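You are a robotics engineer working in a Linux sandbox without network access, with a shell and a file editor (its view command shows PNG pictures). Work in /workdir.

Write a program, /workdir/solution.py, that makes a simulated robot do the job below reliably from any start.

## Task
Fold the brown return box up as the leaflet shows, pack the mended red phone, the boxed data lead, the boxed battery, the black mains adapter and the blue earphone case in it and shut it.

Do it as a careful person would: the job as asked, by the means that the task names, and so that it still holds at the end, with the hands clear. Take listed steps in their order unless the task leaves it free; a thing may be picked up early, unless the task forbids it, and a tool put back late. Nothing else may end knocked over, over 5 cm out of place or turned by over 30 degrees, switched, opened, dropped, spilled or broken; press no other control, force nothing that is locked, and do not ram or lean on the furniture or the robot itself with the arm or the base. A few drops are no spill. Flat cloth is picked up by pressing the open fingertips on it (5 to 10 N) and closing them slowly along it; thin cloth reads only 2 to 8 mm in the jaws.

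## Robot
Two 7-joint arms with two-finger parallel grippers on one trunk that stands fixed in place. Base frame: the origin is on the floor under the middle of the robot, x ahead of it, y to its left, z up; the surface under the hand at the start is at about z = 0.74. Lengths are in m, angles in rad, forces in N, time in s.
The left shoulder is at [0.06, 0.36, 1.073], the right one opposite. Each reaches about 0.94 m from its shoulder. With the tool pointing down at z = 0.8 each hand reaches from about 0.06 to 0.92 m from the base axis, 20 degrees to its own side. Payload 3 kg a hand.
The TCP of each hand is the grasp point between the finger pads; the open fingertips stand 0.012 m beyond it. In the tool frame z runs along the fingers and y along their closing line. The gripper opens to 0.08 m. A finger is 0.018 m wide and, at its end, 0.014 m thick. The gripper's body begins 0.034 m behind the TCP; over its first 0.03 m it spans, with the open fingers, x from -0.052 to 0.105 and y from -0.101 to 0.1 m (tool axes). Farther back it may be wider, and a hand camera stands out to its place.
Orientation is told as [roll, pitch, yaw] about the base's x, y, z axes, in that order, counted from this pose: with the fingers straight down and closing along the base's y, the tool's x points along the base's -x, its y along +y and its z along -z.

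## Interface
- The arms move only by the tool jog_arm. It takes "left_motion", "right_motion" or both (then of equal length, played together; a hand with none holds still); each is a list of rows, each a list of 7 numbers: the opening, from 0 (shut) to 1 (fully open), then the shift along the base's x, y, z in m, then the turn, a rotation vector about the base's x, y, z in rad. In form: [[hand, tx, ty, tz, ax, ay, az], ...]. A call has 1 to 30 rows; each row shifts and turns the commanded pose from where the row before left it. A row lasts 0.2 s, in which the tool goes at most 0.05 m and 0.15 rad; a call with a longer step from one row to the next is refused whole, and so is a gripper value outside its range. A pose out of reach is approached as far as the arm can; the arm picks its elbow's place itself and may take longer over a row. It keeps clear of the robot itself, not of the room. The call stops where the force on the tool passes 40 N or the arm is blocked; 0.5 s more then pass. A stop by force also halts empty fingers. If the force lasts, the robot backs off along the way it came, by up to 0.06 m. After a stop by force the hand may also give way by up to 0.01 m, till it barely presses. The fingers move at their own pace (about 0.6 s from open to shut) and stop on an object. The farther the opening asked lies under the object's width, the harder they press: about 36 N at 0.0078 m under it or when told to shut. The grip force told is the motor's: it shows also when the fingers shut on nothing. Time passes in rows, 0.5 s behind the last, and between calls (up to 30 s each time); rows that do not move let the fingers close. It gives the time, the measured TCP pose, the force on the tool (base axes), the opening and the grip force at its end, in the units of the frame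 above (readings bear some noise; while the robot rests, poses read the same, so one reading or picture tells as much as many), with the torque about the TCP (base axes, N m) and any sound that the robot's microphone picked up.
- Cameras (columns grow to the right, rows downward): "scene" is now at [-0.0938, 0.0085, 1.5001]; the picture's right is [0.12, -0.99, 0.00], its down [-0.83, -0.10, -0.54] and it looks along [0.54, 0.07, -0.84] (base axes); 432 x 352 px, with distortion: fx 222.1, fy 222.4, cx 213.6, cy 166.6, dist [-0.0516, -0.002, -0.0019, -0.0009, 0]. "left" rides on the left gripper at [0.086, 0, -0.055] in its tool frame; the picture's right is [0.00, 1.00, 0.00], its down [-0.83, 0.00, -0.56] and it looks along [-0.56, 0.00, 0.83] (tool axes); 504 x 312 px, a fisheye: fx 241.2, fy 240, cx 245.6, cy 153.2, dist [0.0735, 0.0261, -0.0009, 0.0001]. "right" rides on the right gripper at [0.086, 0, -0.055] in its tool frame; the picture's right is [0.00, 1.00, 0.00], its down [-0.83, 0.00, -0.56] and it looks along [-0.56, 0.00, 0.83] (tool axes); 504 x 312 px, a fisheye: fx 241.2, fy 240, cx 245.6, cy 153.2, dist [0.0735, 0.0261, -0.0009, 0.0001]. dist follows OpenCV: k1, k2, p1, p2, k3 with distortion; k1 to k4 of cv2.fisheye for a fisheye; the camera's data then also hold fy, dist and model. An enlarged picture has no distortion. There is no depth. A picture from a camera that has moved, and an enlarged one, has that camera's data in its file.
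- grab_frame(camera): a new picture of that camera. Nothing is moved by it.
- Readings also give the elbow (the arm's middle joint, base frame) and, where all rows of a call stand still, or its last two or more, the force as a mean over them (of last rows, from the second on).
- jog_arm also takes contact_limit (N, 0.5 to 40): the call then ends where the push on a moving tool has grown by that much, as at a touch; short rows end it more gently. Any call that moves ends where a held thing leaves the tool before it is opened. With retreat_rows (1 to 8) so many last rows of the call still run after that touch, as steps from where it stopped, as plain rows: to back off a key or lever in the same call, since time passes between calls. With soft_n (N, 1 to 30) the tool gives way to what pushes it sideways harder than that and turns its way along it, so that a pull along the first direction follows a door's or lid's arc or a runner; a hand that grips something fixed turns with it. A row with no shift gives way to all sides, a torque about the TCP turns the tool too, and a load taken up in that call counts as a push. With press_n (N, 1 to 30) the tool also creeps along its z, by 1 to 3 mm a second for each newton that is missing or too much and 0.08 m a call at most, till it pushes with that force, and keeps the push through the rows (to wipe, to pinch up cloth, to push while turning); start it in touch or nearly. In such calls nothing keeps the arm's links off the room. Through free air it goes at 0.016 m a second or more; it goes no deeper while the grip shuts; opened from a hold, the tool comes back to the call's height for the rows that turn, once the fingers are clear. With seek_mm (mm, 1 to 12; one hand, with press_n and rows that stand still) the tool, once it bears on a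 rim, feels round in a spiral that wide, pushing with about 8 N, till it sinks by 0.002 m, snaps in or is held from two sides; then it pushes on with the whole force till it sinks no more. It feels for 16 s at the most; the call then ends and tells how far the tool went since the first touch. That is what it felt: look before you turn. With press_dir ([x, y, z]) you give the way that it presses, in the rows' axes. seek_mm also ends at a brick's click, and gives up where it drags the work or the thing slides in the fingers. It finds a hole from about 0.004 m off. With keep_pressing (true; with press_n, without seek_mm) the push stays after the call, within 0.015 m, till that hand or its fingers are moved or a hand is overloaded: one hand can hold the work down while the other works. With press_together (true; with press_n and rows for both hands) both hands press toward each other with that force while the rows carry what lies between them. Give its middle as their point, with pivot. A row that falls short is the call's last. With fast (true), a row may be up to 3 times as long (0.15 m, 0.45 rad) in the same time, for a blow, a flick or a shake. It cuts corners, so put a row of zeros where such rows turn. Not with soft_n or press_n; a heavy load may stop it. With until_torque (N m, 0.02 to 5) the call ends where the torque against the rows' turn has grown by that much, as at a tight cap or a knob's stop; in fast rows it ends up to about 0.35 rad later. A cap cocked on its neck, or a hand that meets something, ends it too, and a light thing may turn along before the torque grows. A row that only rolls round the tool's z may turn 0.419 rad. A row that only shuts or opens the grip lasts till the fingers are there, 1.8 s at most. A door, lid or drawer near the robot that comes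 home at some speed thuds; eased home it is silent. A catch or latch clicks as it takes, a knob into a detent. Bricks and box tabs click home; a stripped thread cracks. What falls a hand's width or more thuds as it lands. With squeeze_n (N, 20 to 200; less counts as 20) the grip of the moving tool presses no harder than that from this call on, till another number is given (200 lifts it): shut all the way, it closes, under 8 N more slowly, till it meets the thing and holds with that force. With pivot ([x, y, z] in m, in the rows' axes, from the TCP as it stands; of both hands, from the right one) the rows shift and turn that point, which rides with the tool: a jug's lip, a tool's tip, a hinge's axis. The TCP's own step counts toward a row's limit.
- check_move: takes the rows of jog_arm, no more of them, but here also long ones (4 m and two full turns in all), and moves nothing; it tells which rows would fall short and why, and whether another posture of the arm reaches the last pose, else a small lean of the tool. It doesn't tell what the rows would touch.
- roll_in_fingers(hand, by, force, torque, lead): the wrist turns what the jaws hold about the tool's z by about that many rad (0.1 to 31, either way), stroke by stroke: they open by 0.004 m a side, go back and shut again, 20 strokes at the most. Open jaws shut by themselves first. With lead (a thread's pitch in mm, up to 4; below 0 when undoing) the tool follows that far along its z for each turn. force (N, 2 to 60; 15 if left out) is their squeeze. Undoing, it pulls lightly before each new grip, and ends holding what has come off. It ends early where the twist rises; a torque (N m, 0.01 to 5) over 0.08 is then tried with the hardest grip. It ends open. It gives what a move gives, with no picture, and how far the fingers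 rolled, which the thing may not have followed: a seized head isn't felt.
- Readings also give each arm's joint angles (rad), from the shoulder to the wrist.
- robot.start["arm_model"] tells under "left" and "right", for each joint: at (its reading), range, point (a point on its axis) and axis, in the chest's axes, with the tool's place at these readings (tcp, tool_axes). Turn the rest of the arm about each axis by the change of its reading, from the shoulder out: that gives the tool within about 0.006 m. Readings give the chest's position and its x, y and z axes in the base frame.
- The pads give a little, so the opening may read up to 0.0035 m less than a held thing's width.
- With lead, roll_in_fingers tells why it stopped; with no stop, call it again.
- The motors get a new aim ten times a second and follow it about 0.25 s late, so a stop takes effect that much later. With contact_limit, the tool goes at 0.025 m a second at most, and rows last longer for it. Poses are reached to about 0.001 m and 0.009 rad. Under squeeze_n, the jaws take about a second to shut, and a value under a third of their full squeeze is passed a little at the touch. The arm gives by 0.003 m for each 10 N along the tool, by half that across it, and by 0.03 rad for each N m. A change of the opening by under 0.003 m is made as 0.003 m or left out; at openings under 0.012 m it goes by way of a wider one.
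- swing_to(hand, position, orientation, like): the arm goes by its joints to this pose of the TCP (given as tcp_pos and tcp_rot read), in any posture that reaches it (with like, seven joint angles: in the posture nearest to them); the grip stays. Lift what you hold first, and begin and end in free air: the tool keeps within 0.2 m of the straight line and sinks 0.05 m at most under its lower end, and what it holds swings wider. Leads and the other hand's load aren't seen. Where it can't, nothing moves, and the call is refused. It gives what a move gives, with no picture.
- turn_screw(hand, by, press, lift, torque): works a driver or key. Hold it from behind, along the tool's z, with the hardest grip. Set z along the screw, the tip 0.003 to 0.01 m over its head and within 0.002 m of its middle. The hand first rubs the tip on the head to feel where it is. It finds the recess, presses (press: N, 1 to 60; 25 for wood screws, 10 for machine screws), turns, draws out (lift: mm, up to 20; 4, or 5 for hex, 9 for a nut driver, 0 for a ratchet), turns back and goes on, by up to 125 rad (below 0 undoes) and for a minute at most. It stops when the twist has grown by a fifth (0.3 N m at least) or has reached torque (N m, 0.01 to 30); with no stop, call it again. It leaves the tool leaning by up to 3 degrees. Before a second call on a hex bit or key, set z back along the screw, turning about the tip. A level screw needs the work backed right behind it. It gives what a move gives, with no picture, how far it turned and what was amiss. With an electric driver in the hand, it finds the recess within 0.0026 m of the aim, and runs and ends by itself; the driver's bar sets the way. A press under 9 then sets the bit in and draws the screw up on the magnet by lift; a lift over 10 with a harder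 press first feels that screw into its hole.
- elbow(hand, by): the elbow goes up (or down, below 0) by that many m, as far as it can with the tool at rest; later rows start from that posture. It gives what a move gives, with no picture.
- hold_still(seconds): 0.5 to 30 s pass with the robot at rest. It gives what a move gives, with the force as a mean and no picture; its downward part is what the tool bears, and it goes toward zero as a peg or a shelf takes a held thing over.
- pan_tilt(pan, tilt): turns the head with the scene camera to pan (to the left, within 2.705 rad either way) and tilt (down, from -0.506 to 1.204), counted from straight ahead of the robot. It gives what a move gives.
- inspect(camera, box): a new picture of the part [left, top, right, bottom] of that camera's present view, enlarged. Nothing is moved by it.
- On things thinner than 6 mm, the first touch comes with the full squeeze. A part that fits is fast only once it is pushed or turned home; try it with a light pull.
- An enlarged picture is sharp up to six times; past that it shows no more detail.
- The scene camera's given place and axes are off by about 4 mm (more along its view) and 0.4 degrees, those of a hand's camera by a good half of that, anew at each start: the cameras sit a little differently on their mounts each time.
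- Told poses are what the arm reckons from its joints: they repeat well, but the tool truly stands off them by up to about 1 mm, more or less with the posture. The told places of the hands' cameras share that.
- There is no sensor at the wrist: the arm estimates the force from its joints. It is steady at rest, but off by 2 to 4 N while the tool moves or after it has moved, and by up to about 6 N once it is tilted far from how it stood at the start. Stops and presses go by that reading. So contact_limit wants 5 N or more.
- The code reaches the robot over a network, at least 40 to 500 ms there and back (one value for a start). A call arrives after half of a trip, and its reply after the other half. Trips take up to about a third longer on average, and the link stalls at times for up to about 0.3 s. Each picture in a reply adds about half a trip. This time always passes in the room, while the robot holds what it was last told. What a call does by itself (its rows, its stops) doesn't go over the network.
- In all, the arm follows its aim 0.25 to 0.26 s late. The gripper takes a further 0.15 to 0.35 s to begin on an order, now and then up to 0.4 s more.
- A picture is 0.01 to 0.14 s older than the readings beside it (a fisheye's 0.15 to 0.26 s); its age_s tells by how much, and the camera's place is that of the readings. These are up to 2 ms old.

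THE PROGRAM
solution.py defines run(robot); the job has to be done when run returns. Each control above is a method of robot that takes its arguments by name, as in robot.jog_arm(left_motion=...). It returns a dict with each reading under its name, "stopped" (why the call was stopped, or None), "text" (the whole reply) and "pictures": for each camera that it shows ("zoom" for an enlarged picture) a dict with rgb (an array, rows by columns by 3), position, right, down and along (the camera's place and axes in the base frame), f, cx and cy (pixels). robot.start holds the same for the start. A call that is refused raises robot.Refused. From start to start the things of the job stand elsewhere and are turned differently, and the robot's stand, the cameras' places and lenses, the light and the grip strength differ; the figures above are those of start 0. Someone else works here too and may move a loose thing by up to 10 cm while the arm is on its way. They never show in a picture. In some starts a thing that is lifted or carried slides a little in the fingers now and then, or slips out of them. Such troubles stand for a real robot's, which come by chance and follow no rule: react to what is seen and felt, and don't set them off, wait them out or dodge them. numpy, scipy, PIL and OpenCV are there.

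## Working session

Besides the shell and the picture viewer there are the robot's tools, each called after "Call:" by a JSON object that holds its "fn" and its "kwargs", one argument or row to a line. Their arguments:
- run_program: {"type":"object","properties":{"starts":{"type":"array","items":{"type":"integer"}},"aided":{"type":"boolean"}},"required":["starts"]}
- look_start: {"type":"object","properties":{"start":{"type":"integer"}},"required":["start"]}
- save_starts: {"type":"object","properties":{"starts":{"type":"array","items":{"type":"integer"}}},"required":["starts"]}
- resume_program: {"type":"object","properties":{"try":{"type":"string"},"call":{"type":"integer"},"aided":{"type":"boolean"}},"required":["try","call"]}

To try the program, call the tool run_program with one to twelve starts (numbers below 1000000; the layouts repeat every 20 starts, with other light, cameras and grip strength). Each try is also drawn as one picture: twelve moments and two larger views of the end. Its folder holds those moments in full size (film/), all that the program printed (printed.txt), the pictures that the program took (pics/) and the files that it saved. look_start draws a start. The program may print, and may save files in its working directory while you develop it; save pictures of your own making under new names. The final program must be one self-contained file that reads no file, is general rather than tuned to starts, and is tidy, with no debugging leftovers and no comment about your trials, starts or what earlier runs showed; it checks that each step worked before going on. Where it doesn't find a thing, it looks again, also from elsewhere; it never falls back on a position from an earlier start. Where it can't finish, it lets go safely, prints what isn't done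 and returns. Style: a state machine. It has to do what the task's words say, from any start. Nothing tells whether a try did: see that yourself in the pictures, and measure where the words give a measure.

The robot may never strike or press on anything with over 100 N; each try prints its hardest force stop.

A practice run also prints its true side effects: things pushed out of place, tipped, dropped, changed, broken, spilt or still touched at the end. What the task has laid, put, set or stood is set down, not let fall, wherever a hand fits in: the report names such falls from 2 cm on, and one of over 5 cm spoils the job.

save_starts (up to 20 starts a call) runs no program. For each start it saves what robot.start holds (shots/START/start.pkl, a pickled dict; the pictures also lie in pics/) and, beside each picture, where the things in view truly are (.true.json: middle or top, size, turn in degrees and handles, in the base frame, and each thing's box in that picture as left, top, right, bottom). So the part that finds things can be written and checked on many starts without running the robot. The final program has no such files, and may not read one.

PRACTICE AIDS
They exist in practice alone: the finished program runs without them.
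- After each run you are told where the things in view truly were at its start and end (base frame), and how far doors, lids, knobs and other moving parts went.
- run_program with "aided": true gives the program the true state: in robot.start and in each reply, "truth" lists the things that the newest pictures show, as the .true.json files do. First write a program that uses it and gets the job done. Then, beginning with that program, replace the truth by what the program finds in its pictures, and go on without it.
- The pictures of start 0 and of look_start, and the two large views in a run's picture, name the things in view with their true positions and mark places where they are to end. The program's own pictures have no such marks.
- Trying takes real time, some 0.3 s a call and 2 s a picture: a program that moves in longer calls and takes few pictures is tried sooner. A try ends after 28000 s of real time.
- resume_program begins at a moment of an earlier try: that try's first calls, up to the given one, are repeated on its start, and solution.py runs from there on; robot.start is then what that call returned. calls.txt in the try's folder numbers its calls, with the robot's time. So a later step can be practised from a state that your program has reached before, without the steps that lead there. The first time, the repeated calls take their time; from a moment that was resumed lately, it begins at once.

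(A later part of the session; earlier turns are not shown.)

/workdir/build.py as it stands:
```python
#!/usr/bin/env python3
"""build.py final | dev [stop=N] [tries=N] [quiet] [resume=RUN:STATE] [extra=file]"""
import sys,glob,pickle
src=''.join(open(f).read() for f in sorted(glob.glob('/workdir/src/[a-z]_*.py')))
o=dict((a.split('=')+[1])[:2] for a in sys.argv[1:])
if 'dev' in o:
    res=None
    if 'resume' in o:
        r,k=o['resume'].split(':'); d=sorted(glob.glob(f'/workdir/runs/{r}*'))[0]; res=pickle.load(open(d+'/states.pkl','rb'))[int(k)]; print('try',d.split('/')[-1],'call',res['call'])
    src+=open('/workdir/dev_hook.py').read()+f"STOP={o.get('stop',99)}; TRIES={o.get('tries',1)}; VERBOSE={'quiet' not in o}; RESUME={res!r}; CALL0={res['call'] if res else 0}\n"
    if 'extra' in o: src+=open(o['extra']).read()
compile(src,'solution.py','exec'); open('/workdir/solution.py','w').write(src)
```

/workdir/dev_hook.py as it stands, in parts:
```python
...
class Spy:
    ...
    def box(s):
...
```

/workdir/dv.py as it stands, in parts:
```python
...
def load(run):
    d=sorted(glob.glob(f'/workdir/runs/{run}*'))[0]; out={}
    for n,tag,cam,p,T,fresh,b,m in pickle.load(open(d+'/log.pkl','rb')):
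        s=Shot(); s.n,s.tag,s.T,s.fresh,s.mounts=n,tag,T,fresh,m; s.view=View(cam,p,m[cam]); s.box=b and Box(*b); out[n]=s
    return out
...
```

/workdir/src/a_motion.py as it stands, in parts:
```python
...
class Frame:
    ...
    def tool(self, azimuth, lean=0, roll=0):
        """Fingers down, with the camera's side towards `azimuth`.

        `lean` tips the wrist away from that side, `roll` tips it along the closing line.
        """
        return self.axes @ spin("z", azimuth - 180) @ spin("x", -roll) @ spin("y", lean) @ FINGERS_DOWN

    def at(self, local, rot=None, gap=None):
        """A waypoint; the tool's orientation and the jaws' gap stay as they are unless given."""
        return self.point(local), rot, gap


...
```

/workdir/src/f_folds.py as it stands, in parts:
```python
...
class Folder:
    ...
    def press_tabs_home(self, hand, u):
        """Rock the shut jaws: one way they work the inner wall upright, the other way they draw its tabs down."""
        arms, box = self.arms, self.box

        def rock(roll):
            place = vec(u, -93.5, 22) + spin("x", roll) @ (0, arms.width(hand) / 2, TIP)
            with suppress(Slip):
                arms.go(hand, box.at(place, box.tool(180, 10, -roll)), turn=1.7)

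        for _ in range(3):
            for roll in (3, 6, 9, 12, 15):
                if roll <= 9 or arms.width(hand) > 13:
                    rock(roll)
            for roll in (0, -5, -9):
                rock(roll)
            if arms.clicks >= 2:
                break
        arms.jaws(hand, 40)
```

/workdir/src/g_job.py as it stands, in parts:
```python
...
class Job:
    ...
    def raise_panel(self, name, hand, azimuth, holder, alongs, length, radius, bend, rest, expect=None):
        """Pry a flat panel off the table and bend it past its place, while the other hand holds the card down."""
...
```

```bash
cd /workdir; cat src/g_job.py src/h_run.py
```

```text
# ---------------------------------------------------------------- the job

LATCHED = {"front wall": 89.6, "wall top": 79.5, "inner wall": 100, "near side": 88.7, "far side": 88.7,
           "near front ear": 89.6, "far front ear": 89.6}
SHUT = {"back wall": 88, "lid": 92, "flap": 87, "near wing": 88, "far wing": 88}
SPRING_BACK = 0.553     # a crease rests further in by this share of any further bending
ATTEMPTS = 4


class Job:
    """What is known of the bench, and the states of the job."""

    def __init__(self, robot):
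        self.arms = Arms(robot)
        self.eyes = Eyes(robot, self.arms)
        self.box = self.tray = self.leaflet = self.table_edge = self.last_look = None
        self.bends = {}

    # ---- looking

    def headroom(self):
        return 290 if self.box is None else max(140, self.box.corners()[:, 2].max() + 60)

    def survey(self):
        """Find the blank, the tray, the leaflet and the table's edge, and calibrate the cameras on the blank."""
        arms, eyes = self.arms, self.eyes
        arms.park(height=290)
        bench = eyes.zoom_round(Frame(560, 100), 380)
        box = search_box(bench, Box(520, 180, 0), 250, range(-60, 61, 3))
        views = [eyes.zoom(eyes.window(box.corners()))]
        box, share = fit_box(views, box)
        require(share > 0.5, "the blank isn't in sight")
        for hand, v in (("left", 100), ("right", -100)):
            views += [eyes.from_above(hand, box.point((0, v, 0)), azimuth) for azimuth in (180, 0)]
            arms.park(hand, height=260)
        box, share = fit_box(views, box, mounts=eyes.mounts, reaches=(10, 5, 3, 3))
        require(share > 0.8, "the pictures of the blank disagree")
        bench.set_mount(eyes.mounts["scene"])
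        goods = [find_good(bench, good, Frame(box.x, box.y - 330), 280) for good in GOODS.values()]
        goods = [good.origin for good in goods if good]
        require(goods, "the goods aren't in sight")
        self.tray = find_tray(bench, Frame(*np.mean(goods, 0)[:2]))
        self.leaflet = find_leaflet(bench, Frame(box.x + 200, box.y))
        self.table_edge = find_table_edge(bench, Frame(box.x, 0))
        require(self.tray and self.leaflet, "the tray or the leaflet isn't in sight")
        self.box = box
        self.look()

    def look(self, *creases, expect=None):
        """Take the hands away, find the box anew and measure the given creases."""
        self.arms.park(height=self.headroom())
        box = self.box.folded(expect or {})
        loose = [name for name, angle in box.angles.items() if abs(angle) > 2]
        for reach in (0, 150, 300):
            if reach:
                box = search_box(self.eyes.zoom_round(box, reach + 250), box, reach, box.yaw + np.arange(-45, 46, 3))
            window = self.eyes.window(box.corners())
            view = self.eyes.zoom(window)
            found, _ = fit_box([view], box)
            for name in creases:
                found = found.folded({name: measure_crease(view, found, name, np.arange(-10, 125, 2))})
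            found, share = fit_box([view], found, loose, reaches=(5, 3))
            if share > 0.65:
                self.box, self.last_look = found, (window, view)
                return
        raise Setback("the box isn't to be found")

    def reach(self, **goals):
        """Bring the hands over their places of work, and make sure that the box hasn't moved meanwhile."""
        self.arms.travel(self.headroom(), **goals)
        window, before = self.last_look
        require(not has_moved(self.box, before, self.eyes.zoom(window)), "the box has been moved")
        return Folder(self.arms, self.box)

    # ---- sliding the box

    def station(self, back_from_leaflet, from_tray):
        """A place for the box with room for the hands between it and the leaflet."""
        x = min(max(515, self.table_edge + 120), self.leaflet - back_from_leaflet)
        tray_end = self.tray.point([(u, TRAY_WIDTH / 2, 0) for u in (-TRAY_LENGTH / 2, TRAY_LENGTH / 2)])[:, 1].max()
        return Frame(x, tray_end + from_tray)

    def slide_to(self, goal):
        """Take the box by a wall that stands and slide it to the goal."""
        arms, box = self.arms, self.box
        if np.linalg.norm(goal.origin - box.origin) < 8 and abs(box.yaw) < 3:
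            return
        grip, azimuth, gap = ((0, -88, 50), 180, 40) if box.angles["inner wall"] > 60 else ((-112, 0, 50), -90, 64)
        self.reach(right=box.at(grip + 70 * UP, box.tool(azimuth), gap))
        arms.go("right", box.at(grip), step=25)
        require(1.5 < arms.jaws("right", 0, squeeze=20) < 13, "the wall isn't in the jaws")
        path = []
        for share in (0.25, 0.5, 0.75, 1):
            x, y, _ = box.origin + share * (goal.origin - box.origin)
            self.box = box.moved(x, y + 0.4 * abs(box.yaw) * sin(180 * share), box.yaw * (1 - share))
            path.append(self.box.at(grip, self.box.tool(azimuth)))
        arms.go("right", *path, step=12, turn=1.7)
        arms.jaws("right", gap)
        self.look()
        require(np.linalg.norm(goal.origin - self.box.origin) < 12 and abs(self.box.yaw) < 4, "the box didn't slide along")

    # ---- folding

    def next_bend(self, name, usual, rest):
        """How far to bend a crease so that it comes to rest as wanted, judged by the last bend."""
        if name in self.bends and self.box.angles[name] > rest - 25:
            usual = self.bends[name] + (rest - self.box.angles[name]) / SPRING_BACK
        self.bends[name] = min(usual, 176)
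        return self.bends[name]

    def raise_panel(self, name, hand, azimuth, holder, alongs, length, radius, bend, rest, expect=None):
        """Pry a flat panel off the table and bend it past its place, while the other hand holds the card down."""
        angle = self.box.angles[name]
        if angle > rest - 6:
            return
        other, = set(HANDS) - {hand}
        pry_at, bend_at = (Crease(name, along) for along in alongs)
        above = (bend_at if angle > 10 else pry_at).behind(0, length + 7)
        folder = self.reach(**{hand: self.box.at((*above[:2], 100), self.box.tool(azimuth), 0), other: holder})
        folder.hold_down(other)
        if angle <= 10:
            folder.pry(hand, pry_at, length, 45)
            folder.drop_edge(hand, pry_at, length, 45)
        folder.overbend(hand, bend_at, length, radius, self.next_bend(name, bend, rest), max(0, angle - 25))
        self.look(name, expect={name: rest, **(expect or {})})
        require(self.box.angles[name] > rest - 6, f"the {name} doesn't stand")

    def raise_side(self, side):
        if side == "far":
            self.slide_to(self.station(285, 240))
        box, sag = self.box, {f"{side} front ear": -10, f"{side} back ear": -10}
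        if side == "near":
            holder = box.at((10, 75, 100), box.tool(180, 25), 0)
            self.raise_panel("near side", "right", -90, holder, (-20, -70), WALL, 48, 156, 76, sag)
        else:
            holder = box.at((-50, -75, 110), box.tool(0), 0)
            self.raise_panel("far side", "left", 90, holder, (20, 75), WALL, 48, 156, 76, sag)

    def fold_ear(self, side, end):
        name = f"{side} {end} ear"
        if self.box.angles[name] > 78:
            return
        self.slide_to(self.station(285, 240) if side == "far" else self.station(160, 275))
        box, s, e = self.box, SIGN[side], SIGN[end]
        hand, other = HANDS[::e]
        folder = self.reach(**{hand: box.at((s * (SIDE_U + 4), e * (EAR_V + 50), 110), box.tool(90 * e, 0, 4 * s * e), 64),
                               other: box.at((10 * e, -120 * e, 110), box.tool(90 - 90 * e, 15), 0)})
        folder.hold_down(other)
        folder.turn_ear(hand, side, end, 7 if name in self.bends else 8.8)
        self.bends[name] = 170
        self.look(name, expect={name: 87})
        require(self.box.angles[name] > 78, f"the {name} isn't turned in")

    def latch_front(self):
        """Raise the front wall, roll it over the ears and press its tabs into the base."""
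        self.slide_to(self.station(160, 275))
        arms, box, u, length = self.arms, self.box, 62, 131.5
        crease, holder = Crease("front wall", u), box.at((-10, 78, 110), box.tool(180, 0, 12), 0)
        folder = self.reach(left=holder, right=box.at((u, -243, 80), box.tool(180, 10), 0))
        folder.hold_down("left")
        if box.angles["front wall"] < 4:
            folder.pry("right", crease, length, 41, push=6)
            folder.drop_edge("right", crease, length, 41)
        folder.pry("right", crease, length, 18, push=5, start=6)
        folder.roll_over("right", u)
        arms.go("left", box.at((-10, 78, 30)), box.at((-10, 100, 80)), box.at((0, 100, 80), box.tool(90)))
        for side in ("near", "far"):
            folder.set_upright("left", side)
        arms.go("left", box.at((0, 110, 150), box.tool(90)), box.at((-10, 100, 150), holder[1]))
        folder.pinch_wall("right", u)
        arms.go("left", holder)
        folder.hold_down("left", 15)
        folder.press_tabs_home("right", u)
        require(arms.clicks >= 2, "the tabs didn't click home")
        self.look(expect=LATCHED)

    def crease_wing(self, side):
        self.slide_to(self.station(270 if side == "far" else 175, 115))
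        box = self.box
        if side == "near":
            holder = box.at((20, 310, 100), box.tool(180, 25), 0)
            self.raise_panel("near wing", "right", -90, holder, (235, 230), WING, 43, 168, 87)
        else:
            holder = box.at((-70, 200, 110), box.tool(0, 20), 0)
            self.raise_panel("far wing", "left", 90, holder, (275, 285), WING, 43, 168, 87)

    def crease_flap(self):
        self.slide_to(self.station(175, 115))
        holder = self.box.at((0, 176, 110), self.box.tool(-90, -12), 40)
        self.raise_panel("flap", "left", 180, holder, (35, 35), FLAP + 1, 43, 118, 62)

    def raise_back(self):
        """Swing the lid up by its flap till the back wall stands, and ease it back to rest."""
        self.slide_to(self.station(175, 115))
        arms, box = self.arms, self.box

        def on_flap(back, lid, flap, out=40, gap=None):
            place = vec(20, WALL_V, CARD / 2)
            for length, slope in zip((WALL, FLAP_V - LID_V, out), np.cumsum([back, lid, flap])):
                place += length * vec(0, cos(slope), sin(slope))
            return box.at(place, box.tool(180, 0, 90 - back - lid - flap), gap)

        self.reach(left=on_flap(0, 0, 70, 110, 40), right=box.at((-40, -88, 130), box.tool(180, -25), 40))
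        arms.go("right", box.at((-50, -88, 80)), box.at((-40, -88, 54)), step=25)
        require(7 < arms.jaws("right", 0, squeeze=40) < 14, "the front wall isn't in the jaws")
        arms.go("left", on_flap(0, 0, 70), step=20)
        require(1.5 < arms.jaws("left", 0, squeeze=40) < 6, "the flap isn't in the jaws")
        swing = ((4, 4, 69), (10, 9, 66), (22, 16, 58), (35, 21, 48), (50, 25, 36), (65, 26, 25), (78, 25, 16),
                 (88, 23, 10), (78, 23, 16), (65, 20, 25), (55, 16, 33), (45, 12, 40))
        arms.go("left", *(on_flap(*angles) for angles in swing), step=12)
        arms.jaws("left", 80)
        arms.go("left", on_flap(*swing[-1], 120))
        arms.jaws("right", 40)
        self.box = box.folded({"back wall": 23, "lid": 8, "flap": 40})
        self.look("back wall")
        require(self.box.angles["back wall"] > 12, "the back wall hasn't come up")

    # ---- packing

    def locate(self, name, arounds):
        """Find a good with the scene camera, else from above; tells its frame."""
        good = GOODS[name]
        self.arms.park("right", height=self.headroom())
        for around, reach in arounds:
            place = find_good(self.eyes.zoom_round(around, reach + 40), good, around, reach)
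            if place:
                return place
        for around, reach in arounds:
            place = find_good(self.eyes.from_above("right", around.origin, 270), good, around, reach)
            if place:
                return place
        raise Setback(f"the {name} isn't to be found")

    def pack(self, name):
        arms, good = self.arms, GOODS[name]
        place = self.locate(name, [(self.tray, 170), (self.tray, 280)])
        for _ in range(3):
            azimuth = self.tray.yaw - 90 if good.is_round else 270 + wrap(2 * (place.yaw - 270)) / 2
            arms.travel(130, right=BASE.at(place.origin + 110 * UP, BASE.tool(azimuth), good.width + 16))
            seen = find_good(self.eyes.grab("right"), good, place, 110)
            require(seen, f"the {name} isn't under the hand")
            place, off = seen, np.linalg.norm(seen.origin - place.origin)
            if off < 15:
                break
        grip = Frame(place.x, place.y, self.tray.yaw - 90 if good.is_round else 270 + wrap(2 * (place.yaw - 270)) / 2)
        floor = TRAY_FLOOR
        arms.go("right", grip.at((0, 0, floor + good.height + TIP + 4), grip.tool(0)), step=25)
        for _ in range(3):
            blocked = arms.lower("right", floor + TIP + 1.5)
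            depth = floor + good.height + TIP - arms.pos("right")[2]
            require(depth > 7, f"a finger has landed beside the {name}")
            if blocked:
                arms.go("right", BASE.at((grip.x, grip.y, arms.pos("right")[2] + 1.5)))
            require(abs(arms.jaws("right", 0, squeeze=20) - good.width) < 5, f"the {name} isn't in the jaws")
            if not blocked or depth > good.height - 3:
                break
            inward = 10 * np.sign(grip.local(self.tray.origin)[1])
            grip = Frame(*grip.point((0, inward, 0))[:2], grip.yaw)
            arms.go("right", grip.at((0, 0, arms.aim["right"][0][2])), step=4)
            arms.jaws("right", good.width + 9)
        box, (u, v) = self.box, good.berth
        azimuth = 0 if u < 0 else 180
        arms.go("right", grip.at((0, 0, arms.aim["right"][0][2] + 10)), step=5)
        arms.go("right", grip.at((0, 0, 100)), box.at((u, v, 100), box.tool(azimuth, 0, 9 * np.sign(u * -v))),
                box.at((u, v, 38)), step=30)
        arms.lower("right", 23)
        require(abs(arms.width("right") - good.width) < 5, f"the {name} has slipped out")
        arms.jaws("right", good.width + 8)
        arms.go("right", box.at((u, v, 120), box.tool(azimuth)), step=20)
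        seen = find_good(self.eyes.grab("right"), good, Frame(*box.point((u, v, 0))[:2]), 30)
        require(seen, f"the {name} isn't in its place in the box")

    # ---- shutting

    def shut_lid(self):
        """Bring the lid over with the left gripper's body, tuck the flap in with the right fingers and press the lid home."""
        self.look()
        arms, box = self.arms, self.box

        def finger(v, z, u=0, gap=None):
            return box.at((u, v - 13.4, z + 7.3), box.tool(-90, -25), gap)

        def body(v, z):
            flare = 14 + 12.4 * min(1, (111.5 - z) / 40)
            return box.at((-35, v + BODY_END, z - BODY_FOOT), box.tool(180), 80 if v > 52 else min(80, 2 * (v + 5 - flare)))

        rot, shift = box.moved(0, 0, 0).placements()["flap"]
        _, v, z = rot @ PANELS["flap"].hinge + shift - PANELS["back wall"].hinge
        radius, drop = np.hypot(v, z), np.clip(z - 49, 5, 69)
        arc = [(WALL_V + radius * cos(a), max(51, radius * sin(a) - drop)) for a in np.linspace(np.degrees(np.arctan2(z, v)), 60, 5)]
        self.reach(left=body(arc[0][0] + 45, 290), right=finger(-112, 123, -35, 80))
        arms.go("right", finger(-102, 42, -35))
        arms.go("right", finger(-94.5, 42, -35), step=4)
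        arms.swing("left", body(arc[0][0] + 45, 150), [-1.0, 0.5, 0.7, 2.55, -1.0, 0.4, 0.6])
        arms.go("left", body(arc[0][0] + 25, 51))
        over = arc + [(150, 118), (120, 108), (108, 106), (93, 106), (80, 104), (70, 101), (61, 94)]
        arms.go("left", *(body(*place) for place in over), step=12)
        arms.go("right", finger(-130, 50, -35), finger(-165, 120, gap=0), finger(-135, 165))
        arms.go("left", body(55, 89), body(50, 83), body(50, 80), step=3)
        arms.go("right", finger(-125, 175), finger(-92, 170))
        tuck = ((-92, 150), (-92, 135), (-90, 122), (-85, 110), (-78, 101), (-74, 96), (-74, 86), (-78, 74))
        arms.go("right", *(finger(*place) for place in tuck), step=6)
        arms.go("left", body(49, 76), body(48, 73), body(48, 70), step=2)
        arms.go("right", finger(-92, 78), finger(-95, 112), finger(-52, 112), step=10)
        arms.go("right", finger(-52, 72), step=4)
        arms.go("left", box.at((-35, 175, 45)), box.at((-35, 190, 140)), step=10)
        arms.go("right", finger(-52, 100), step=10)
        self.box = box.folded(SHUT)
        self.look("lid", "flap")
        require(self.box.angles["back wall"] + self.box.angles["lid"] > 174, "the lid isn't down")

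    # ---- after a setback

    def let_go(self):
        """Free both hands and lift them off the work."""
        arms = self.arms
        arms.resync(*HANDS)
        for hand in HANDS:
            if arms.pos(hand)[2] < 200:
                if arms.width(hand) > 1:
                    arms.jaws(hand, min(80, arms.width(hand) + 20))
                arms.go(hand, BASE.at(arms.pos(hand) + 70 * UP), step=15)

    def recover(self):
        self.let_go()
        if self.box:
            self.look()


STATES = [("find the things", Job.survey),
          *((f"raise the {side} side", Job.raise_side, side) for side in ("near", "far")),
          *((f"turn in the {side} {end} ear", Job.fold_ear, side, end) for side in ("far", "near") for end in ("back", "front")),
          ("roll the front wall over", Job.latch_front),
          *((f"crease the {side} wing", Job.crease_wing, side) for side in ("far", "near")),
          ("crease the flap", Job.crease_flap),
          ("raise the back wall", Job.raise_back),
          *((f"pack the {name}", Job.pack, name) for name in GOODS),
          ("shut the lid", Job.shut_lid)]


def run(robot):
    job = Job(robot)
    state, setbacks = 0, 0
    while state < len(STATES) and setbacks < ATTEMPTS:
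        name, action, *arguments = STATES[state]
        try:
            if setbacks:
                job.recover()
            action(job, *arguments)
            state, setbacks = state + 1, 0
        except (Setback, robot.Refused) as setback:
            print(f"{name}: {setback}")
            setbacks += 1
    if state < len(STATES):
        with suppress(Setback, robot.Refused):
            job.let_go()
        print("Not done:", ", ".join(name for name, *_ in STATES[state:]))
```

```bash
cd /workdir; cat /tmp/probe.py; cat dv.py; cat py; cat mont.py; ls runs | tail -12; ls shots/0 shots/0/pics
```

```text
def rows_to(arms,hand,goals):
    pos,rot=arms.aim[hand]; out=[]
    path=arms._route(hand,goals[0],140)[1:]+list(goals[1:])
    for p,r,g in path:
        r=rot if r is None else r
        out.append([0.0,*((p-pos)/1000).tolist(),*Rotation.from_matrix(r@rot.T).as_rotvec().tolist()]); pos,rot=p,r
    return out
def margin(robot,arms,worker,wpath,hpath):
    other,=set(HANDS)-{worker}
    a=rows_to(arms,worker,wpath); b=rows_to(arms,other,hpath)
    n=max(len(a),len(b)); Z=[0.0]*7
    a+= [Z]*(n-len(a)); b+=[Z]*(n-len(b))
    d=hpath[-1][0]-wpath[-1][0]; d[2]=0; d/=np.linalg.norm(d)
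    a+=[[0.0,*(d*0.01).tolist(),0,0,0]]*10; b+=[Z]*10
    t=robot.check_move(**{worker+'_motion':a,other+'_motion':b})['text']
    m=re.findall(r'row (\d+): ([^;]*)',t)
    if not m: return ' 99 '
    k,why=min((int(k),w) for k,w in m)
    return f"{(k-n-1)*10:3d}{'m' if 'other arm' in why else 'x'}"
def configs(b):
    T=b.tool
    def c(w,p0,p1,rw,h,rh): return (w,[b.at((*p0,60),rw),b.at(p1)],[b.at((*h,100),rh),b.at((*h,17))])
    return {
 'a':('D',c('right',(-180,235),(-76,210,25),T(-90),(20,314),T(180,25))),
 'b':('D',c('right',(-180,235),(-76,210,25),T(-90,-10),(20,314),T(180,25))),
 'c':('D',c('right',(-180,235),(-76,210,25),T(-90,-10),(20,314),T(180,15,12))),
 'd':('D',c('right',(-180,235),(-76,210,25),T(-90,-10),(-10,314),T(90,-15))),
 'e':('D',c('right',(-180,235),(-76,210,25),T(-90,-10),(30,314),T(180,20,8))),
 'f':('D',c('right',(-180,235),(-76,210,25),T(-90,-10),(20,314),T(165,25))),
 'ns a':('S',c('right',(-190,-20),(-80,-70,38),T(-90,-10),(10,75),T(180,25))),
 'ns b':('S',c('right',(-190,-20),(-80,-70,38),T(-90,-10),(40,75),T(180,20,8))),
 'ns c':('S',c('right',(-190,-20),(-80,-70,38),T(-90,-10),(40,75),T(90,-15))),
 'nfear':('B',c('right',(-110,-140),(-24,-75,44),T(-90,0,4),(-10,135),T(180,15))),
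 'nfear2':('B',c('right',(-110,-140),(-24,-75,44),T(-90,0,4),(10,120),T(180,15,10))),
 'nfear3':('B',c('right',(-110,-140),(-24,-75,44),T(-90,0,4),(10,120),T(180,20))),
 'rock':('B',c('right',(62,-243),(62,-88,34),T(180,10,9),(-30,78),T(180,0,12))),
 'rock2':('B',c('right',(62,-243),(62,-88,34),T(180,10,6),(-10,78),T(180,0,12))),
 'rock3':('B',c('right',(62,-243),(62,-88,34),T(180,10,9),(-10,110),T(180,0,12))),
 }
def exp(job,robot):
    arms=job.arms; arms.park(height=290)
    for name,(st,_) in configs(BASE).items():
        out=[]
        if st=='S': places=[(x,y,yaw) for x in (430,580) for y in (80,280) for yaw in (-18,33)]
        else: places=[(x,T+dy,0) for dy in [{'A':240,'B':275}.get(st,115)] for x in ({'A':(370,440,520),'C':(385,450,520)}.get(st,(480,525))) for T in (-173,-23)]
        for p in places: out.append(margin(robot,arms,*configs(Frame(*p))[name][1]))
        print(f'{name:7}',*out)
OVERRIDE[0]=exp
import glob,pickle,sys,time
exec(''.join(open(f).read() for f in sorted(glob.glob('/workdir/src/[a-g]_*.py'))))
from vis import montage
np.set_printoptions(precision=1,suppress=True,linewidth=200)
TN={'red phone':'mended red phone','data lead':'boxed data lead','battery':'boxed battery','mains adapter':'black mains adapter','earphone case':'blue earphone case'}
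def tname(n): return 'brown return box '+n.replace('near','left').replace('far','right').replace('wing','lid wing').replace('flap','lid flap')
class Shot: pass
def load(run):
    d=sorted(glob.glob(f'/workdir/runs/{run}*'))[0]; out={}
    for n,tag,cam,p,T,fresh,b,m in pickle.load(open(d+'/log.pkl','rb')):
        s=Shot(); s.n,s.tag,s.T,s.fresh,s.mounts=n,tag,T,fresh,m; s.view=View(cam,p,m[cam]); s.box=b and Box(*b); out[n]=s
    return out
def draw(view,box,scale=2):
    im=cv2.resize(view.picture['rgb'],None,fx=scale,fy=scale,interpolation=cv2.INTER_CUBIC)
    for name,(rot,shift) in box.placements().items():
        for x,y in view.project(PANELS[name].points@rot.T+shift): cv2.circle(im,(int((x+.5)*scale),int((y+.5)*scale)),1,(0,255,255),-1)
    return im
#!/bin/bash
cd /workdir; (echo "from dv import *"; cat) > /workdir/_t.py; python3 /workdir/_t.py "$@"
import sys,glob,re
from vis import montage
run=sys.argv[1]; n=int(sys.argv[2]); cols=int(sys.argv[3]) if len(sys.argv)>3 else 3
p=sorted(glob.glob(f'runs/{run}*/pics/*.png'),key=lambda x:int(x.split('/')[-1].split('_')[0]))[-n:]
montage(p,'v/m.png',cols)
050_start2
050_start7
051_start0
052_start0
053_start0
054_start0
055_start0
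056_start0
057_start0
058_start0
059_start0
060_start0
shots/0:
pics
start.pkl

shots/0/pics:
000_left.json
000_left.png
000_left.true.json
000_right.json
000_right.png
000_right.true.json
000_scene.json
000_scene.png
000_scene.true.json
```

```bash
cd /workdir; python3 - <<'E'
import json,glob
for s in range(20):
    T={}
    for f in sorted(glob.glob(f'shots/{s}/pics/*.true.json')):
        j=json.load(open(f))
        L=j if isinstance(j,list) else j.get('things',j.get('truth',[]))
        for t in L: T[t['name']]=t
    b=T.get('brown return box'); 
    import numpy as np
    c=np.array(b['centre'][:2])*1000
    yaw=None
    for k in ('lid flap','lid','back wall'):
        x=T.get('brown return box '+k)
        if x:
            d=np.array(x['pivot'][:2])*1000-c; yaw=np.degrees(np.arctan2(-d[0],d[1])); break
    oth={k:(np.round(np.array(v.get('centre',v.get('top',[0,0,0]))[:2])*1000).astype(int).tolist(),v.get('yaw')) for k,v in T.items() if 'brown' not in k and ('leaf' in k or 'tray' in k)}
    print(s,c.round(),None if yaw is None else round(yaw,1),b['yaw'],oth)
E
```

```text
0 [434. 160.] None 3.0 {'box leaflet': ([789, 80], -89.0), 'grey goods tray': ([461, -192], -90.0)}
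1 [523. 237.] 20.4 20.0 {}
2 [523. 264.] -9.5 -9.0 {'grey goods tray': ([508, -93], -90.0)}
3 [499. 213.] -8.1 -8.0 {'grey goods tray': ([538, -88], -89.0)}
4 [491. 185.] 3.7 3.0 {'grey goods tray': ([508, -143], -90.0), 'box leaflet': ([819, 99], -92.0)}
5 [454. 137.] -8.2 -8.0 {'grey goods tray': ([458, -193], -90.0)}
6 [516. 126.] -17.7 -18.0 {'grey goods tray': ([508, -193], -90.0)}
7 [582. 201.] 32.5 33.0 {}
8 [492. 256.] None 4.0 {'grey goods tray': ([508, -93], -90.0), 'box leaflet': ([830, 165], -89.0)}
9 [426. 219.] None -9.0 {'box leaflet': ([774, 215], -86.0)}
10 [543. 169.] None 6.0 {'grey goods tray': ([558, -143], -90.0)}
11 [518. 129.] None 5.0 {'grey goods tray': ([558, -193], -90.0)}
12 [453. 174.] -17.1 -17.0 {'grey goods tray': ([501, -144], -90.0)}
13 [446. 193.] -4.4 -4.0 {}
14 [450. 109.] -14.5 -15.0 {}
15 [443. 209.] -1.3 -1.0 {'box leaflet': ([789, 180], -93.0)}
16 [466. 262.] -8.7 -8.0 {'grey goods tray': ([508, -93], -90.0), 'box leaflet': ([835, 154], -87.0)}
17 [463. 216.] 11.9 12.0 {'box leaflet': ([805, 198], -89.0)}
18 [627. 213.] 6.8 7.0 {'grey goods tray': ([608, -93], -90.0)}
19 [444. 211.] None 7.0 {'grey goods tray': ([508, -93], -90.0)}
```

```bash
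cd /workdir; python3 - <<'E'
import re
p='src/g_job.py'; s=open(p).read()
s=s.replace("def raise_panel(self, name, hand, azimuth, holder,","def raise_panel(self, name, hand, rot, holder,")
s=s.replace("self.box.at((*above[:2], 100), self.box.tool(azimuth), 0), other: holder","self.box.at((*above[:2], 100), rot, 0), other: holder")
s=s.replace('''            holder = box.at((10, 75, 100), box.tool(180, 25), 0)
            self.raise_panel("near side", "right", -90, holder,''','''            holder = box.at((40, 75, 100), box.tool(180, 20, 8), 0)
            self.raise_panel("near side", "right", box.tool(-90, -10), holder,''')
s=s.replace('self.raise_panel("far side", "left", 90, holder','self.raise_panel("far side", "left", box.tool(90), holder')
s=s.replace('''            holder = box.at((20, 310, 100), box.tool(180, 25), 0)
            self.raise_panel("near wing", "right", -90, holder, (235, 230)''','''            holder = box.at((28, 312, 100), box.tool(180, 20, 8), 0)
            self.raise_panel("near wing", "right", box.tool(-90, -10), holder, (235, 210)''')
s=s.replace('self.raise_panel("far wing", "left", 90, holder','self.raise_panel("far wing", "left", box.tool(90), holder')
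s=s.replace('self.raise_panel("flap", "left", 180, holder','self.raise_panel("flap", "left", self.box.tool(180), holder')
s=s.replace('''other: box.at((10 * e, -120 * e, 110), box.tool(90 - 90 * e, 15), 0)})''','''other: box.at((10, -120 * e, 110), box.tool(90 - 90 * e, 15, 5 - 5 * e), 0)})''')
s=s.replace('box.at((-10, 78, 110), box.tool(180, 0, 12), 0)','box.at((-20, 78, 110), box.tool(180, 0, 12), 0)')
open(p,'w').write(s)
p='src/f_folds.py'; s=open(p).read()
s=s.replace("for roll in (0, -5, -9):","for roll in (0, -4, -7.5):")
open(p,'w').write(s)
E
./build.py dev resume=058:9 stop=12
```

```text
try 058_start0 call 294
```

Call:
{"fn": "resume_program", "kwargs": {
  "try": "058_start0",
  "call": 294,
  "aided": true
}}

```text
start 0: the program ran to its end; ended at 598 s after 67 calls; force stops 0; side effects: none; picture: runs/061_start0/film.png
truly, at the start (base frame, m): brown return box middle [0.434, 0.16, 0.741], turned 3.0 degrees; mended red phone middle [0.329, -0.192, 0.752], turned -90.0 degrees; brown return box inside top [0.434, 0.162, 0.743], turned 3.0 degrees; boxed data lead middle [0.404, -0.174, 0.752], turned -90.0 degrees; boxed battery middle [0.478, -0.212, 0.752], turned -90.0 degrees; black mains adapter middle [0.549, -0.168, 0.754], turned -90.0 degrees; blue earphone case middle [0.599, -0.23, 0.753], turned -90.0 degrees; box leaflet middle [0.789, 0.08, 0.873], turned -89.0 degrees; grey goods tray middle [0.461, -0.192, 0.744], turned -90.0 degrees; white charging lead middle [0.567, -0.31, 0.742]; brown return box right side middle [0.576, 0.167, 0.741], turned to 0.0 degrees (shut 90.0, open 0.0); black charging lead middle [0.567, -0.434, 0.742]; brown return box right front ear middle [0.581, 0.049, 0.741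], turned to -0.0 degrees (shut 90.0, open 0.0); small flat plug middle [0.666, -0.284, 0.744], turned -90.0 degrees; wide plug middle [0.667, -0.336, 0.744], turned -90.0 degrees; brown return box right back ear middle [0.57, 0.284, 0.741], turned to 0.0 degrees (shut 90.0, open 0.0)
truly, at the end (base frame, m): brown return box middle [0.516, -0.013, 0.742], turned 0.0 degrees; mended red phone middle [0.329, -0.192, 0.752], turned -90.0 degrees; brown return box inside top [0.516, -0.011, 0.743], turned 0.0 degrees; boxed data lead middle [0.404, -0.174, 0.752], turned -90.0 degrees; boxed battery middle [0.478, -0.212, 0.752], turned -90.0 degrees; black mains adapter middle [0.549, -0.168, 0.754], turned -90.0 degrees; blue earphone case middle [0.599, -0.23, 0.753], turned -90.0 degrees; black charging lead middle [0.567, -0.434, 0.742]; white charging lead middle [0.568, -0.558, 0.742]; white charging lead middle [0.567, -0.31, 0.742]; wide plug middle [0.667, -0.46, 0.744], turned -90.0 degrees; round pin plug middle [0.67, -0.408, 0.744], turned -90.0 degrees; brown return box lid flap middle [0.516, 0.326, 0.764], turned to 60.2 degrees (shut 90.0, open 0.0); small flat plug middle [0.666, -0.532, 0.744], turned -90.0 degrees; wide plug middle [0.667, -0.336, 0.744], turned -90.0 degrees; grey goods tray middle [0.461, -0.192, 0.744], turned -90.0 degrees
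truly, parts that move: brown return box right side turns from 90 (shut) to 0 (open) degrees: 0 at the start, 0 to 91.7 on the way, 88.8 at the end; brown return box right front ear turns from 90 (shut) to 0 (open) degrees: -0 at the start, -0 to 112.8 on the way, 89.6 at the end; brown return box right back ear turns from 90 (shut) to 0 (open) degrees: 0 at the start, 0 to 87.1 on the way, 86.3 at the end; brown return box lid flap turns from 90 (shut) to 0 (open) degrees: 0 at the start, 0 to 119.5 on the way, 60.2 at the end; brown return box left lid wing turns from 90 (shut) to 0 (open) degrees: 0 at the start, 0 to 164 on the way, 85.7 at the end; brown return box lid turns from 90 (shut) to 0 (open) degrees: -0 at the start, -0 to 1.6 on the way, 0 at the end; brown return box left back ear turns from 90 (shut) to 0 (open) degrees: 88.9 at the start, 88.5 to 90.3 on the way, 88.5 at the end; brown return box inner wall turns from 90 (shut) to 0 (open) degrees: -0 at the start, -0.8 to 110.8 on the way, 99 at the end
  look@298 (422,-15,0.1) err -0.6 -1.8 -0.1 q=0.94
9 crease the near wing @298
  look@308 (516,-15,-0.0) err -0.4 -1.9 -0.0 q=0.97
  look@334 (516,-15,0.3) err -0.9 -2.0 0.2 q=0.93
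10 crease the flap @334
  look@360 (516,-16,0.3) err -0.4 -2.9 0.3 q=0.93 f=56/60
!! 10 crease the flap @360: the flap doesn't stand
   q [-0.468, -0.326, -0.038, 2.588, -0.021, 0.881, -1.279] [-0.258, -0.372, 0.056, 2.625, 0.03, 0.892, -1.007]
   {'lf': 60.2}
end state 10/18 calls 361 clock 596.9 real 115
```

```bash
cd /workdir; sed -i 's/FLAP + 1, 43, 118, 62)/FLAP + 1, 43, 124, 58)/' src/g_job.py; ./build.py dev resume=061:110 stop=13
```

```text
try 061_start0 call 361
```

Call:
{"fn": "resume_program", "kwargs": {
  "try": "061_start0",
  "call": 361,
  "aided": true
}}

```text
start 0: the program ran to its end; ended at 674 s after 53 calls; force stops 0; side effects: none; picture: runs/062_start0/film.png
truly, at the start (base frame, m): brown return box middle [0.434, 0.16, 0.741], turned 3.0 degrees; mended red phone middle [0.329, -0.192, 0.752], turned -90.0 degrees; brown return box inside top [0.434, 0.162, 0.743], turned 3.0 degrees; boxed data lead middle [0.404, -0.174, 0.752], turned -90.0 degrees; boxed battery middle [0.478, -0.212, 0.752], turned -90.0 degrees; black mains adapter middle [0.549, -0.168, 0.754], turned -90.0 degrees; blue earphone case middle [0.599, -0.23, 0.753], turned -90.0 degrees; box leaflet middle [0.789, 0.08, 0.873], turned -89.0 degrees; grey goods tray middle [0.461, -0.192, 0.744], turned -90.0 degrees; white charging lead middle [0.567, -0.31, 0.742]; brown return box right side middle [0.576, 0.167, 0.741], turned to 0.0 degrees (shut 90.0, open 0.0); black charging lead middle [0.567, -0.434, 0.742]; brown return box right front ear middle [0.581, 0.049, 0.741], turned to -0.0 degrees (shut 90.0, open 0.0); small flat plug middle [0.666, -0.284, 0.744], turned -90.0 degrees; wide plug middle [0.667, -0.336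, 0.744], turned -90.0 degrees; brown return box right back ear middle [0.57, 0.284, 0.741], turned to 0.0 degrees (shut 90.0, open 0.0)
truly, at the end (base frame, m): brown return box middle [0.516, -0.016, 0.741], turned 0.0 degrees; mended red phone middle [0.473, -0.054, 0.751], turned 1.0 degrees; brown return box inside top [0.516, -0.015, 0.743], turned 0.0 degrees; boxed data lead middle [0.405, -0.174, 0.752], turned -90.0 degrees; boxed battery middle [0.479, -0.212, 0.752], turned -90.0 degrees; black mains adapter middle [0.55, -0.168, 0.754], turned -90.0 degrees; blue earphone case middle [0.6, -0.23, 0.753], turned -90.0 degrees; brown return box wall top middle [0.516, -0.105, 0.803], turned to 80.2 degrees (shut 90.0, open 0.0); brown return box inner wall middle [0.516, -0.101, 0.774], turned to 99.1 degrees (shut 90.0, open 0.0); brown return box left front ear middle [0.434, -0.105, 0.773], turned to 89.6 degrees (shut 90.0, open 0.0); brown return box front wall middle [0.516, -0.108, 0.772], turned to 89.6 degrees (shut 90.0, open 0.0); brown return box left side middle [0.404, -0.017, 0.772], turned to 88.8 degrees (shut 90.0, open 0.0); brown return box left back ear middle [0.433, 0.072, 0.773], turned to 88.9 degrees (shut 90.0, open 0.0); brown return box right side middle [0.628, -0.016, 0.772], turned to 88.8 degrees (shut 90.0, open 0.0); grey goods tray middle [0.462, -0.192, 0.744], turned -90.0 degrees; brown return box back wall middle [0.515, 0.103, 0.754], turned to 23.4 degrees (shut 90.0, open 0.0)
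truly, parts that move: brown return box right side turns from 90 (shut) to 0 (open) degrees: 0 at the start, 0 to 88.8 on the way, 88.8 at the end; brown return box right front ear turns from 90 (shut) to 0 (open) degrees: -0 at the start, -0 to -0 on the way, -0 at the end; brown return box right back ear turns from 90 (shut) to 0 (open) degrees: 0 at the start, 0 to 86.4 on the way, 86.3 at the end; brown return box lid flap turns from 90 (shut) to 0 (open) degrees: 0 at the start, 0 to 119.5 on the way, 39.8 at the end; brown return box wall top turns from 90 (shut) to 0 (open) degrees: 80 at the start, 80 to 80.5 on the way, 80.2 at the end; brown return box inner wall turns from 90 (shut) to 0 (open) degrees: 99.2 at the start, 99 to 99.9 on the way, 99.1 at the end; brown return box front wall turns from 90 (shut) to 0 (open) degrees: 89.6 at the start, 89.6 to 89.7 on the way, 89.6 at the end; brown return box left front ear turns from 90 (shut) to 0 (open) degrees: 89.6 at the start, 89.6 to 89.6 on the way, 89.6 at the end
  look@365 (516,-16,0.4) err -0.2 -3.4 0.4 q=0.94 f=55/60
10 crease the flap @365
11 raise the back wall @365
  look@385 (515,-18,0.3) err -0.7 -1.7 0.1 q=0.88
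12 pack the red phone @385
end state 13/18 calls 414 clock 674.1 real 107
```

```bash
cd /workdir; cut -c1-170 runs/062_start0/trace.txt | tail -52
```

```text
11 raise the back wall @365
366 raise the back jog_ t=604.4 l[ 20.6 363.2 105.4] F[-1. -0.5 0.1] w40.0 r[-38.3 -88.5 132.1] F[-2.4 1.3 -1.5] w40.0
368 raise the back jog_ t=606.5 r[-38.1 -88. 56.8] F[-2.2 0.2 -1.8] w40.0
369 raise the back jog_ t=607.9 r[-38.2 -88.1 56.8] F[-1.8 -0.1 -1.9] w9.5
370 raise the back hold t=609.2 l[ 20.5 363.1 105.5] F[-1.1 -0.7 0. ] w40.0 r[-38.2 -88.1 56.8] F[-1.8 -0.4 -1.9] w9.5
371 raise the back jog_ t=610.7 l[ 20.2 339.2 39.3] F[-2.1 -0.4 -0.4] w40.0
372 raise the back jog_ t=611.9 l[ 20.2 339.6 39.5] F[-1.7 1. -0.4] w2.7
373 raise the back hold t=613.2 l[ 20.2 339.5 39.5] F[-1.8 0.9 -0.5] w2.7 r[-38.2 -88.2 56.8] F[-1.9 -1.4 -1.6] w9.5
374 raise the back jog_ t=619.8 l[ 20.6 128.9 260. ] F[-0.4 1. 6.4] w2.7
375 raise the back jog_ t=626.5 l[ 20.5 213.7 234.4] F[-0.8 0. 2.9] w2.7
376 raise the back jog_ t=627.3 l[ 20.3 223.4 229.3] F[-0.8 -0.8 1.7] w2.7
377 raise the back jog_ t=629.2 l[ 20.5 223.2 229. ] F[-0.8 -0.6 1.4] w80.0
378 raise the back hold t=630.4 l[ 20.5 223.2 229. ] F[-0.8 -0.5 1.4] w80.0 r[-38.2 -88.1 56.8] F[-2.9 -0.2 -2.2] w9.5
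379 raise the back jog_ t=631.5 l[ 20. 213.4 307.8] F[-0.2 -1.6 -0.8] w80.0
380 raise the back jog_ t=632.8 r[-38.2 -88.1 56.8] F[-2.2 -0.4 -2.3] w40.5
381 raise the back hold t=634.0 l[ 20. 213.3 308.2] F[-0.7 -1.4 -0.3] w80.0 r[-38.2 -88.1 56.8] F[-2.2 -0.4 -2.3] w40.5
382 raise the back jog_ t=637.7 l[-91.3 576.7 271. ] F[ 0.3 -0. -0.2] w80.0 r[ -66.2 -423.6 272.1] F[-1.6 -0.7 -1.6] w40.5
383 raise the back swin t=639.5 l[-92.1 577. 270. ] F[-1. -1.7 1.6] w80.0 r[ -66.2 -423.1 272.5] F[-1.6 0.2 -1.5] w40.5
384 raise the back jog_ t=640.3 l[-92.2 576.8 270.2] F[-1.1 -1.8 1.6] w80.0
    fit 515.4 -18.9 0.1 q=0.79
    fit 515.3 -17.7 0.3 q=0.88
  look@385 (515,-18,0.3) err -0.7 -1.7 0.1 q=0.88
12 pack the red phone @385
386 pack the red p jog_ t=642.4 r[ -65.5 -421.8 272.4] F[-1.6 0.1 -1.5] w40.5
    good@387 red phone scene (array([ 327.5, -194.7]), 270) (array([ 329., -192.,  752.]), -90.0, 0)
388 pack the red p jog_ t=645.5 r[-186.8 -175.5 112.4] F[-1.8 -0.5 -0.9] w59.5
389 pack the red p hold t=646.7 l[-92. 578.1 270.2] F[-0.4 -1.1 1.3] w80.0 r[-186.7 -175.5 112.4] F[-1.7 -0.3 -1.5] w59.5
    good@390 red phone right (array([ 328.5, -193.7]), 270) (array([ 329., -192.,  752.]), -90.0, 0)
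391 pack the red p jog_ t=648.4 r[-185.5 -174.1 37.7] F[-1.6 -0.2 -1.8] w59.5
392 pack the red p jog_ t=649.2 r[-185.4 -174.3 36.2] F[-2.1 -0.3 -2. ] w59.5
393 pack the red p jog_ t=650.1 r[-185.6 -174.3 34.1] F[-0.9 -0.9 -1.2] w59.5
394 pack the red p jog_ t=650.9 r[-185.4 -174.5 31.8] F[-0.9 0.4 -0.9] w59.5
395 pack the red p jog_ t=651.8 r[-185.3 -174.3 29.7] F[-1.4 0.6 -1.5] w59.5
396 pack the red p jog_ t=652.6 r[-185.6 -174.6 26.9] F[-1.5 -0.4 -0.8] w59.5
397 pack the red p jog_ t=653.5 r[-185.8 -174.5 25. ] F[-1.5 -0.1 -0.8] w59.5
398 pack the red p jog_ t=654.4 r[-185.6 -174.4 22.8] F[-1.8 -0.3 -1. ] w59.5
399 pack the red p jog_ t=655.2 r[-185.6 -174.5 20.9] F[-1.7 -1.2 1.9] w59.5
400 pack the red p jog_ t=656.9 r[-185.2 -174.7 20.5] F[-1.9 -0.9 -1.7] w42.8
401 pack the red p hold t=658.1 l[-92. 578.1 270.2] F[ 0.6 -0.2 1.6] w80.0 r[-185.3 -174.7 20.4] F[-1.9 -0.4 -0.6] w42.8
402 pack the red p jog_ t=659.2 r[-185.2 -174.8 30.3] F[-2.1 -0.3 -2.3] w42.8
403 pack the red p jog_ t=663.6 r[-41.8 -33.8 41.1] F[-1.6 -0.8 -1.3] w42.8
404 pack the red p jog_ t=664.5 r[-41.6 -33.9 38.2] F[-1.4 -0.1 -2. ] w42.8
405 pack the red p jog_ t=665.4 r[-41.8 -33.6 35.4] F[-1.7 -0.6 -1.5] w42.8
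406 pack the red p jog_ t=666.2 r[-41.6 -33.6 33.2] F[-1. -0.5 -1.9] w42.8
407 pack the red p jog_ t=667.1 r[-41.7 -33.7 30.4] F[-2.5 0.6 -2.1] w42.8
408 pack the red p jog_ t=668.0 r[-41.7 -33.9 27.9] F[-1.2 -0.5 -1.3] w42.8
409 pack the red p jog_ t=668.8 r[-41.6 -33.8 25.7] F[-0.8 -0.5 -2.1] w42.8
410 pack the red p jog_ t=670.1 r[-41.5 -33.8 25.5] F[-1.8 -1.4 -0.4] w50.8
411 pack the red p hold t=671.4 l[-91.8 578.2 270.1] F[-0.6 -0.8 -0.5] w80.0 r[-41.5 -33.8 25.5] F[-1.8 -1.4 -0.4] w50.8
412 pack the red p jog_ t=673.0 r[-41.5 -34.3 123.1] F[-1.5 -0.9 -2.8] w50.8
413 pack the red p hold t=674.1 l[-91.9 578.2 270.1] F[-0.9 -0.7 -0.4] w80.0 r[-41.6 -33.9 122.8] F[-1.8 -1.3 -2.4] w50.8
    good@414 red phone right (array([471.5, -54. ]), 0) (array([473., -54., 751.]), 1.0, 0)
```

View /workdir/runs/062_start0/film.png

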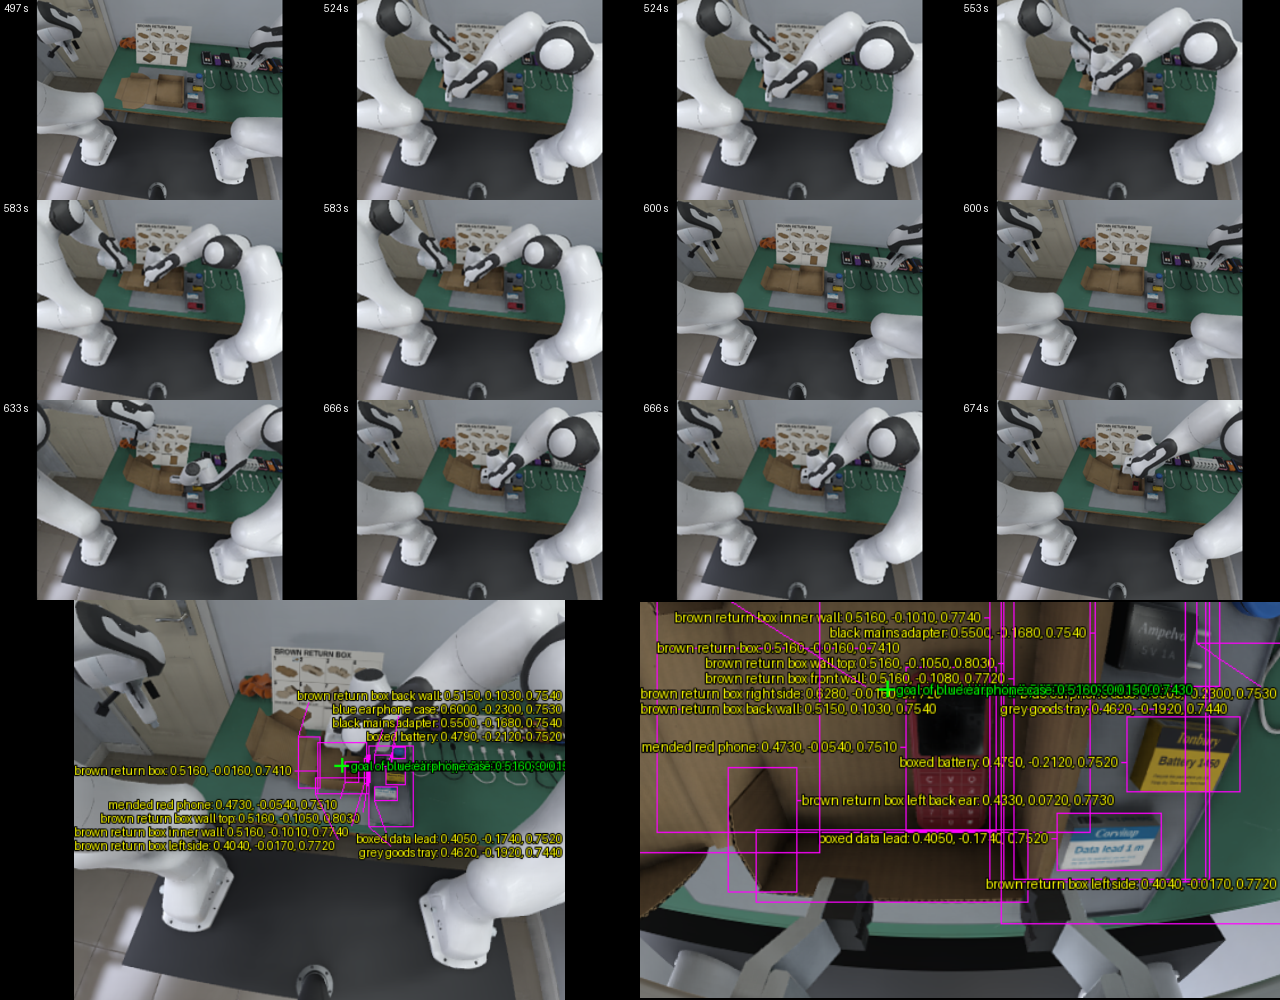

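```bash
cd /workdir; ./build.py dev resume=062:13
```

```text
try 062_start0 call 414
```

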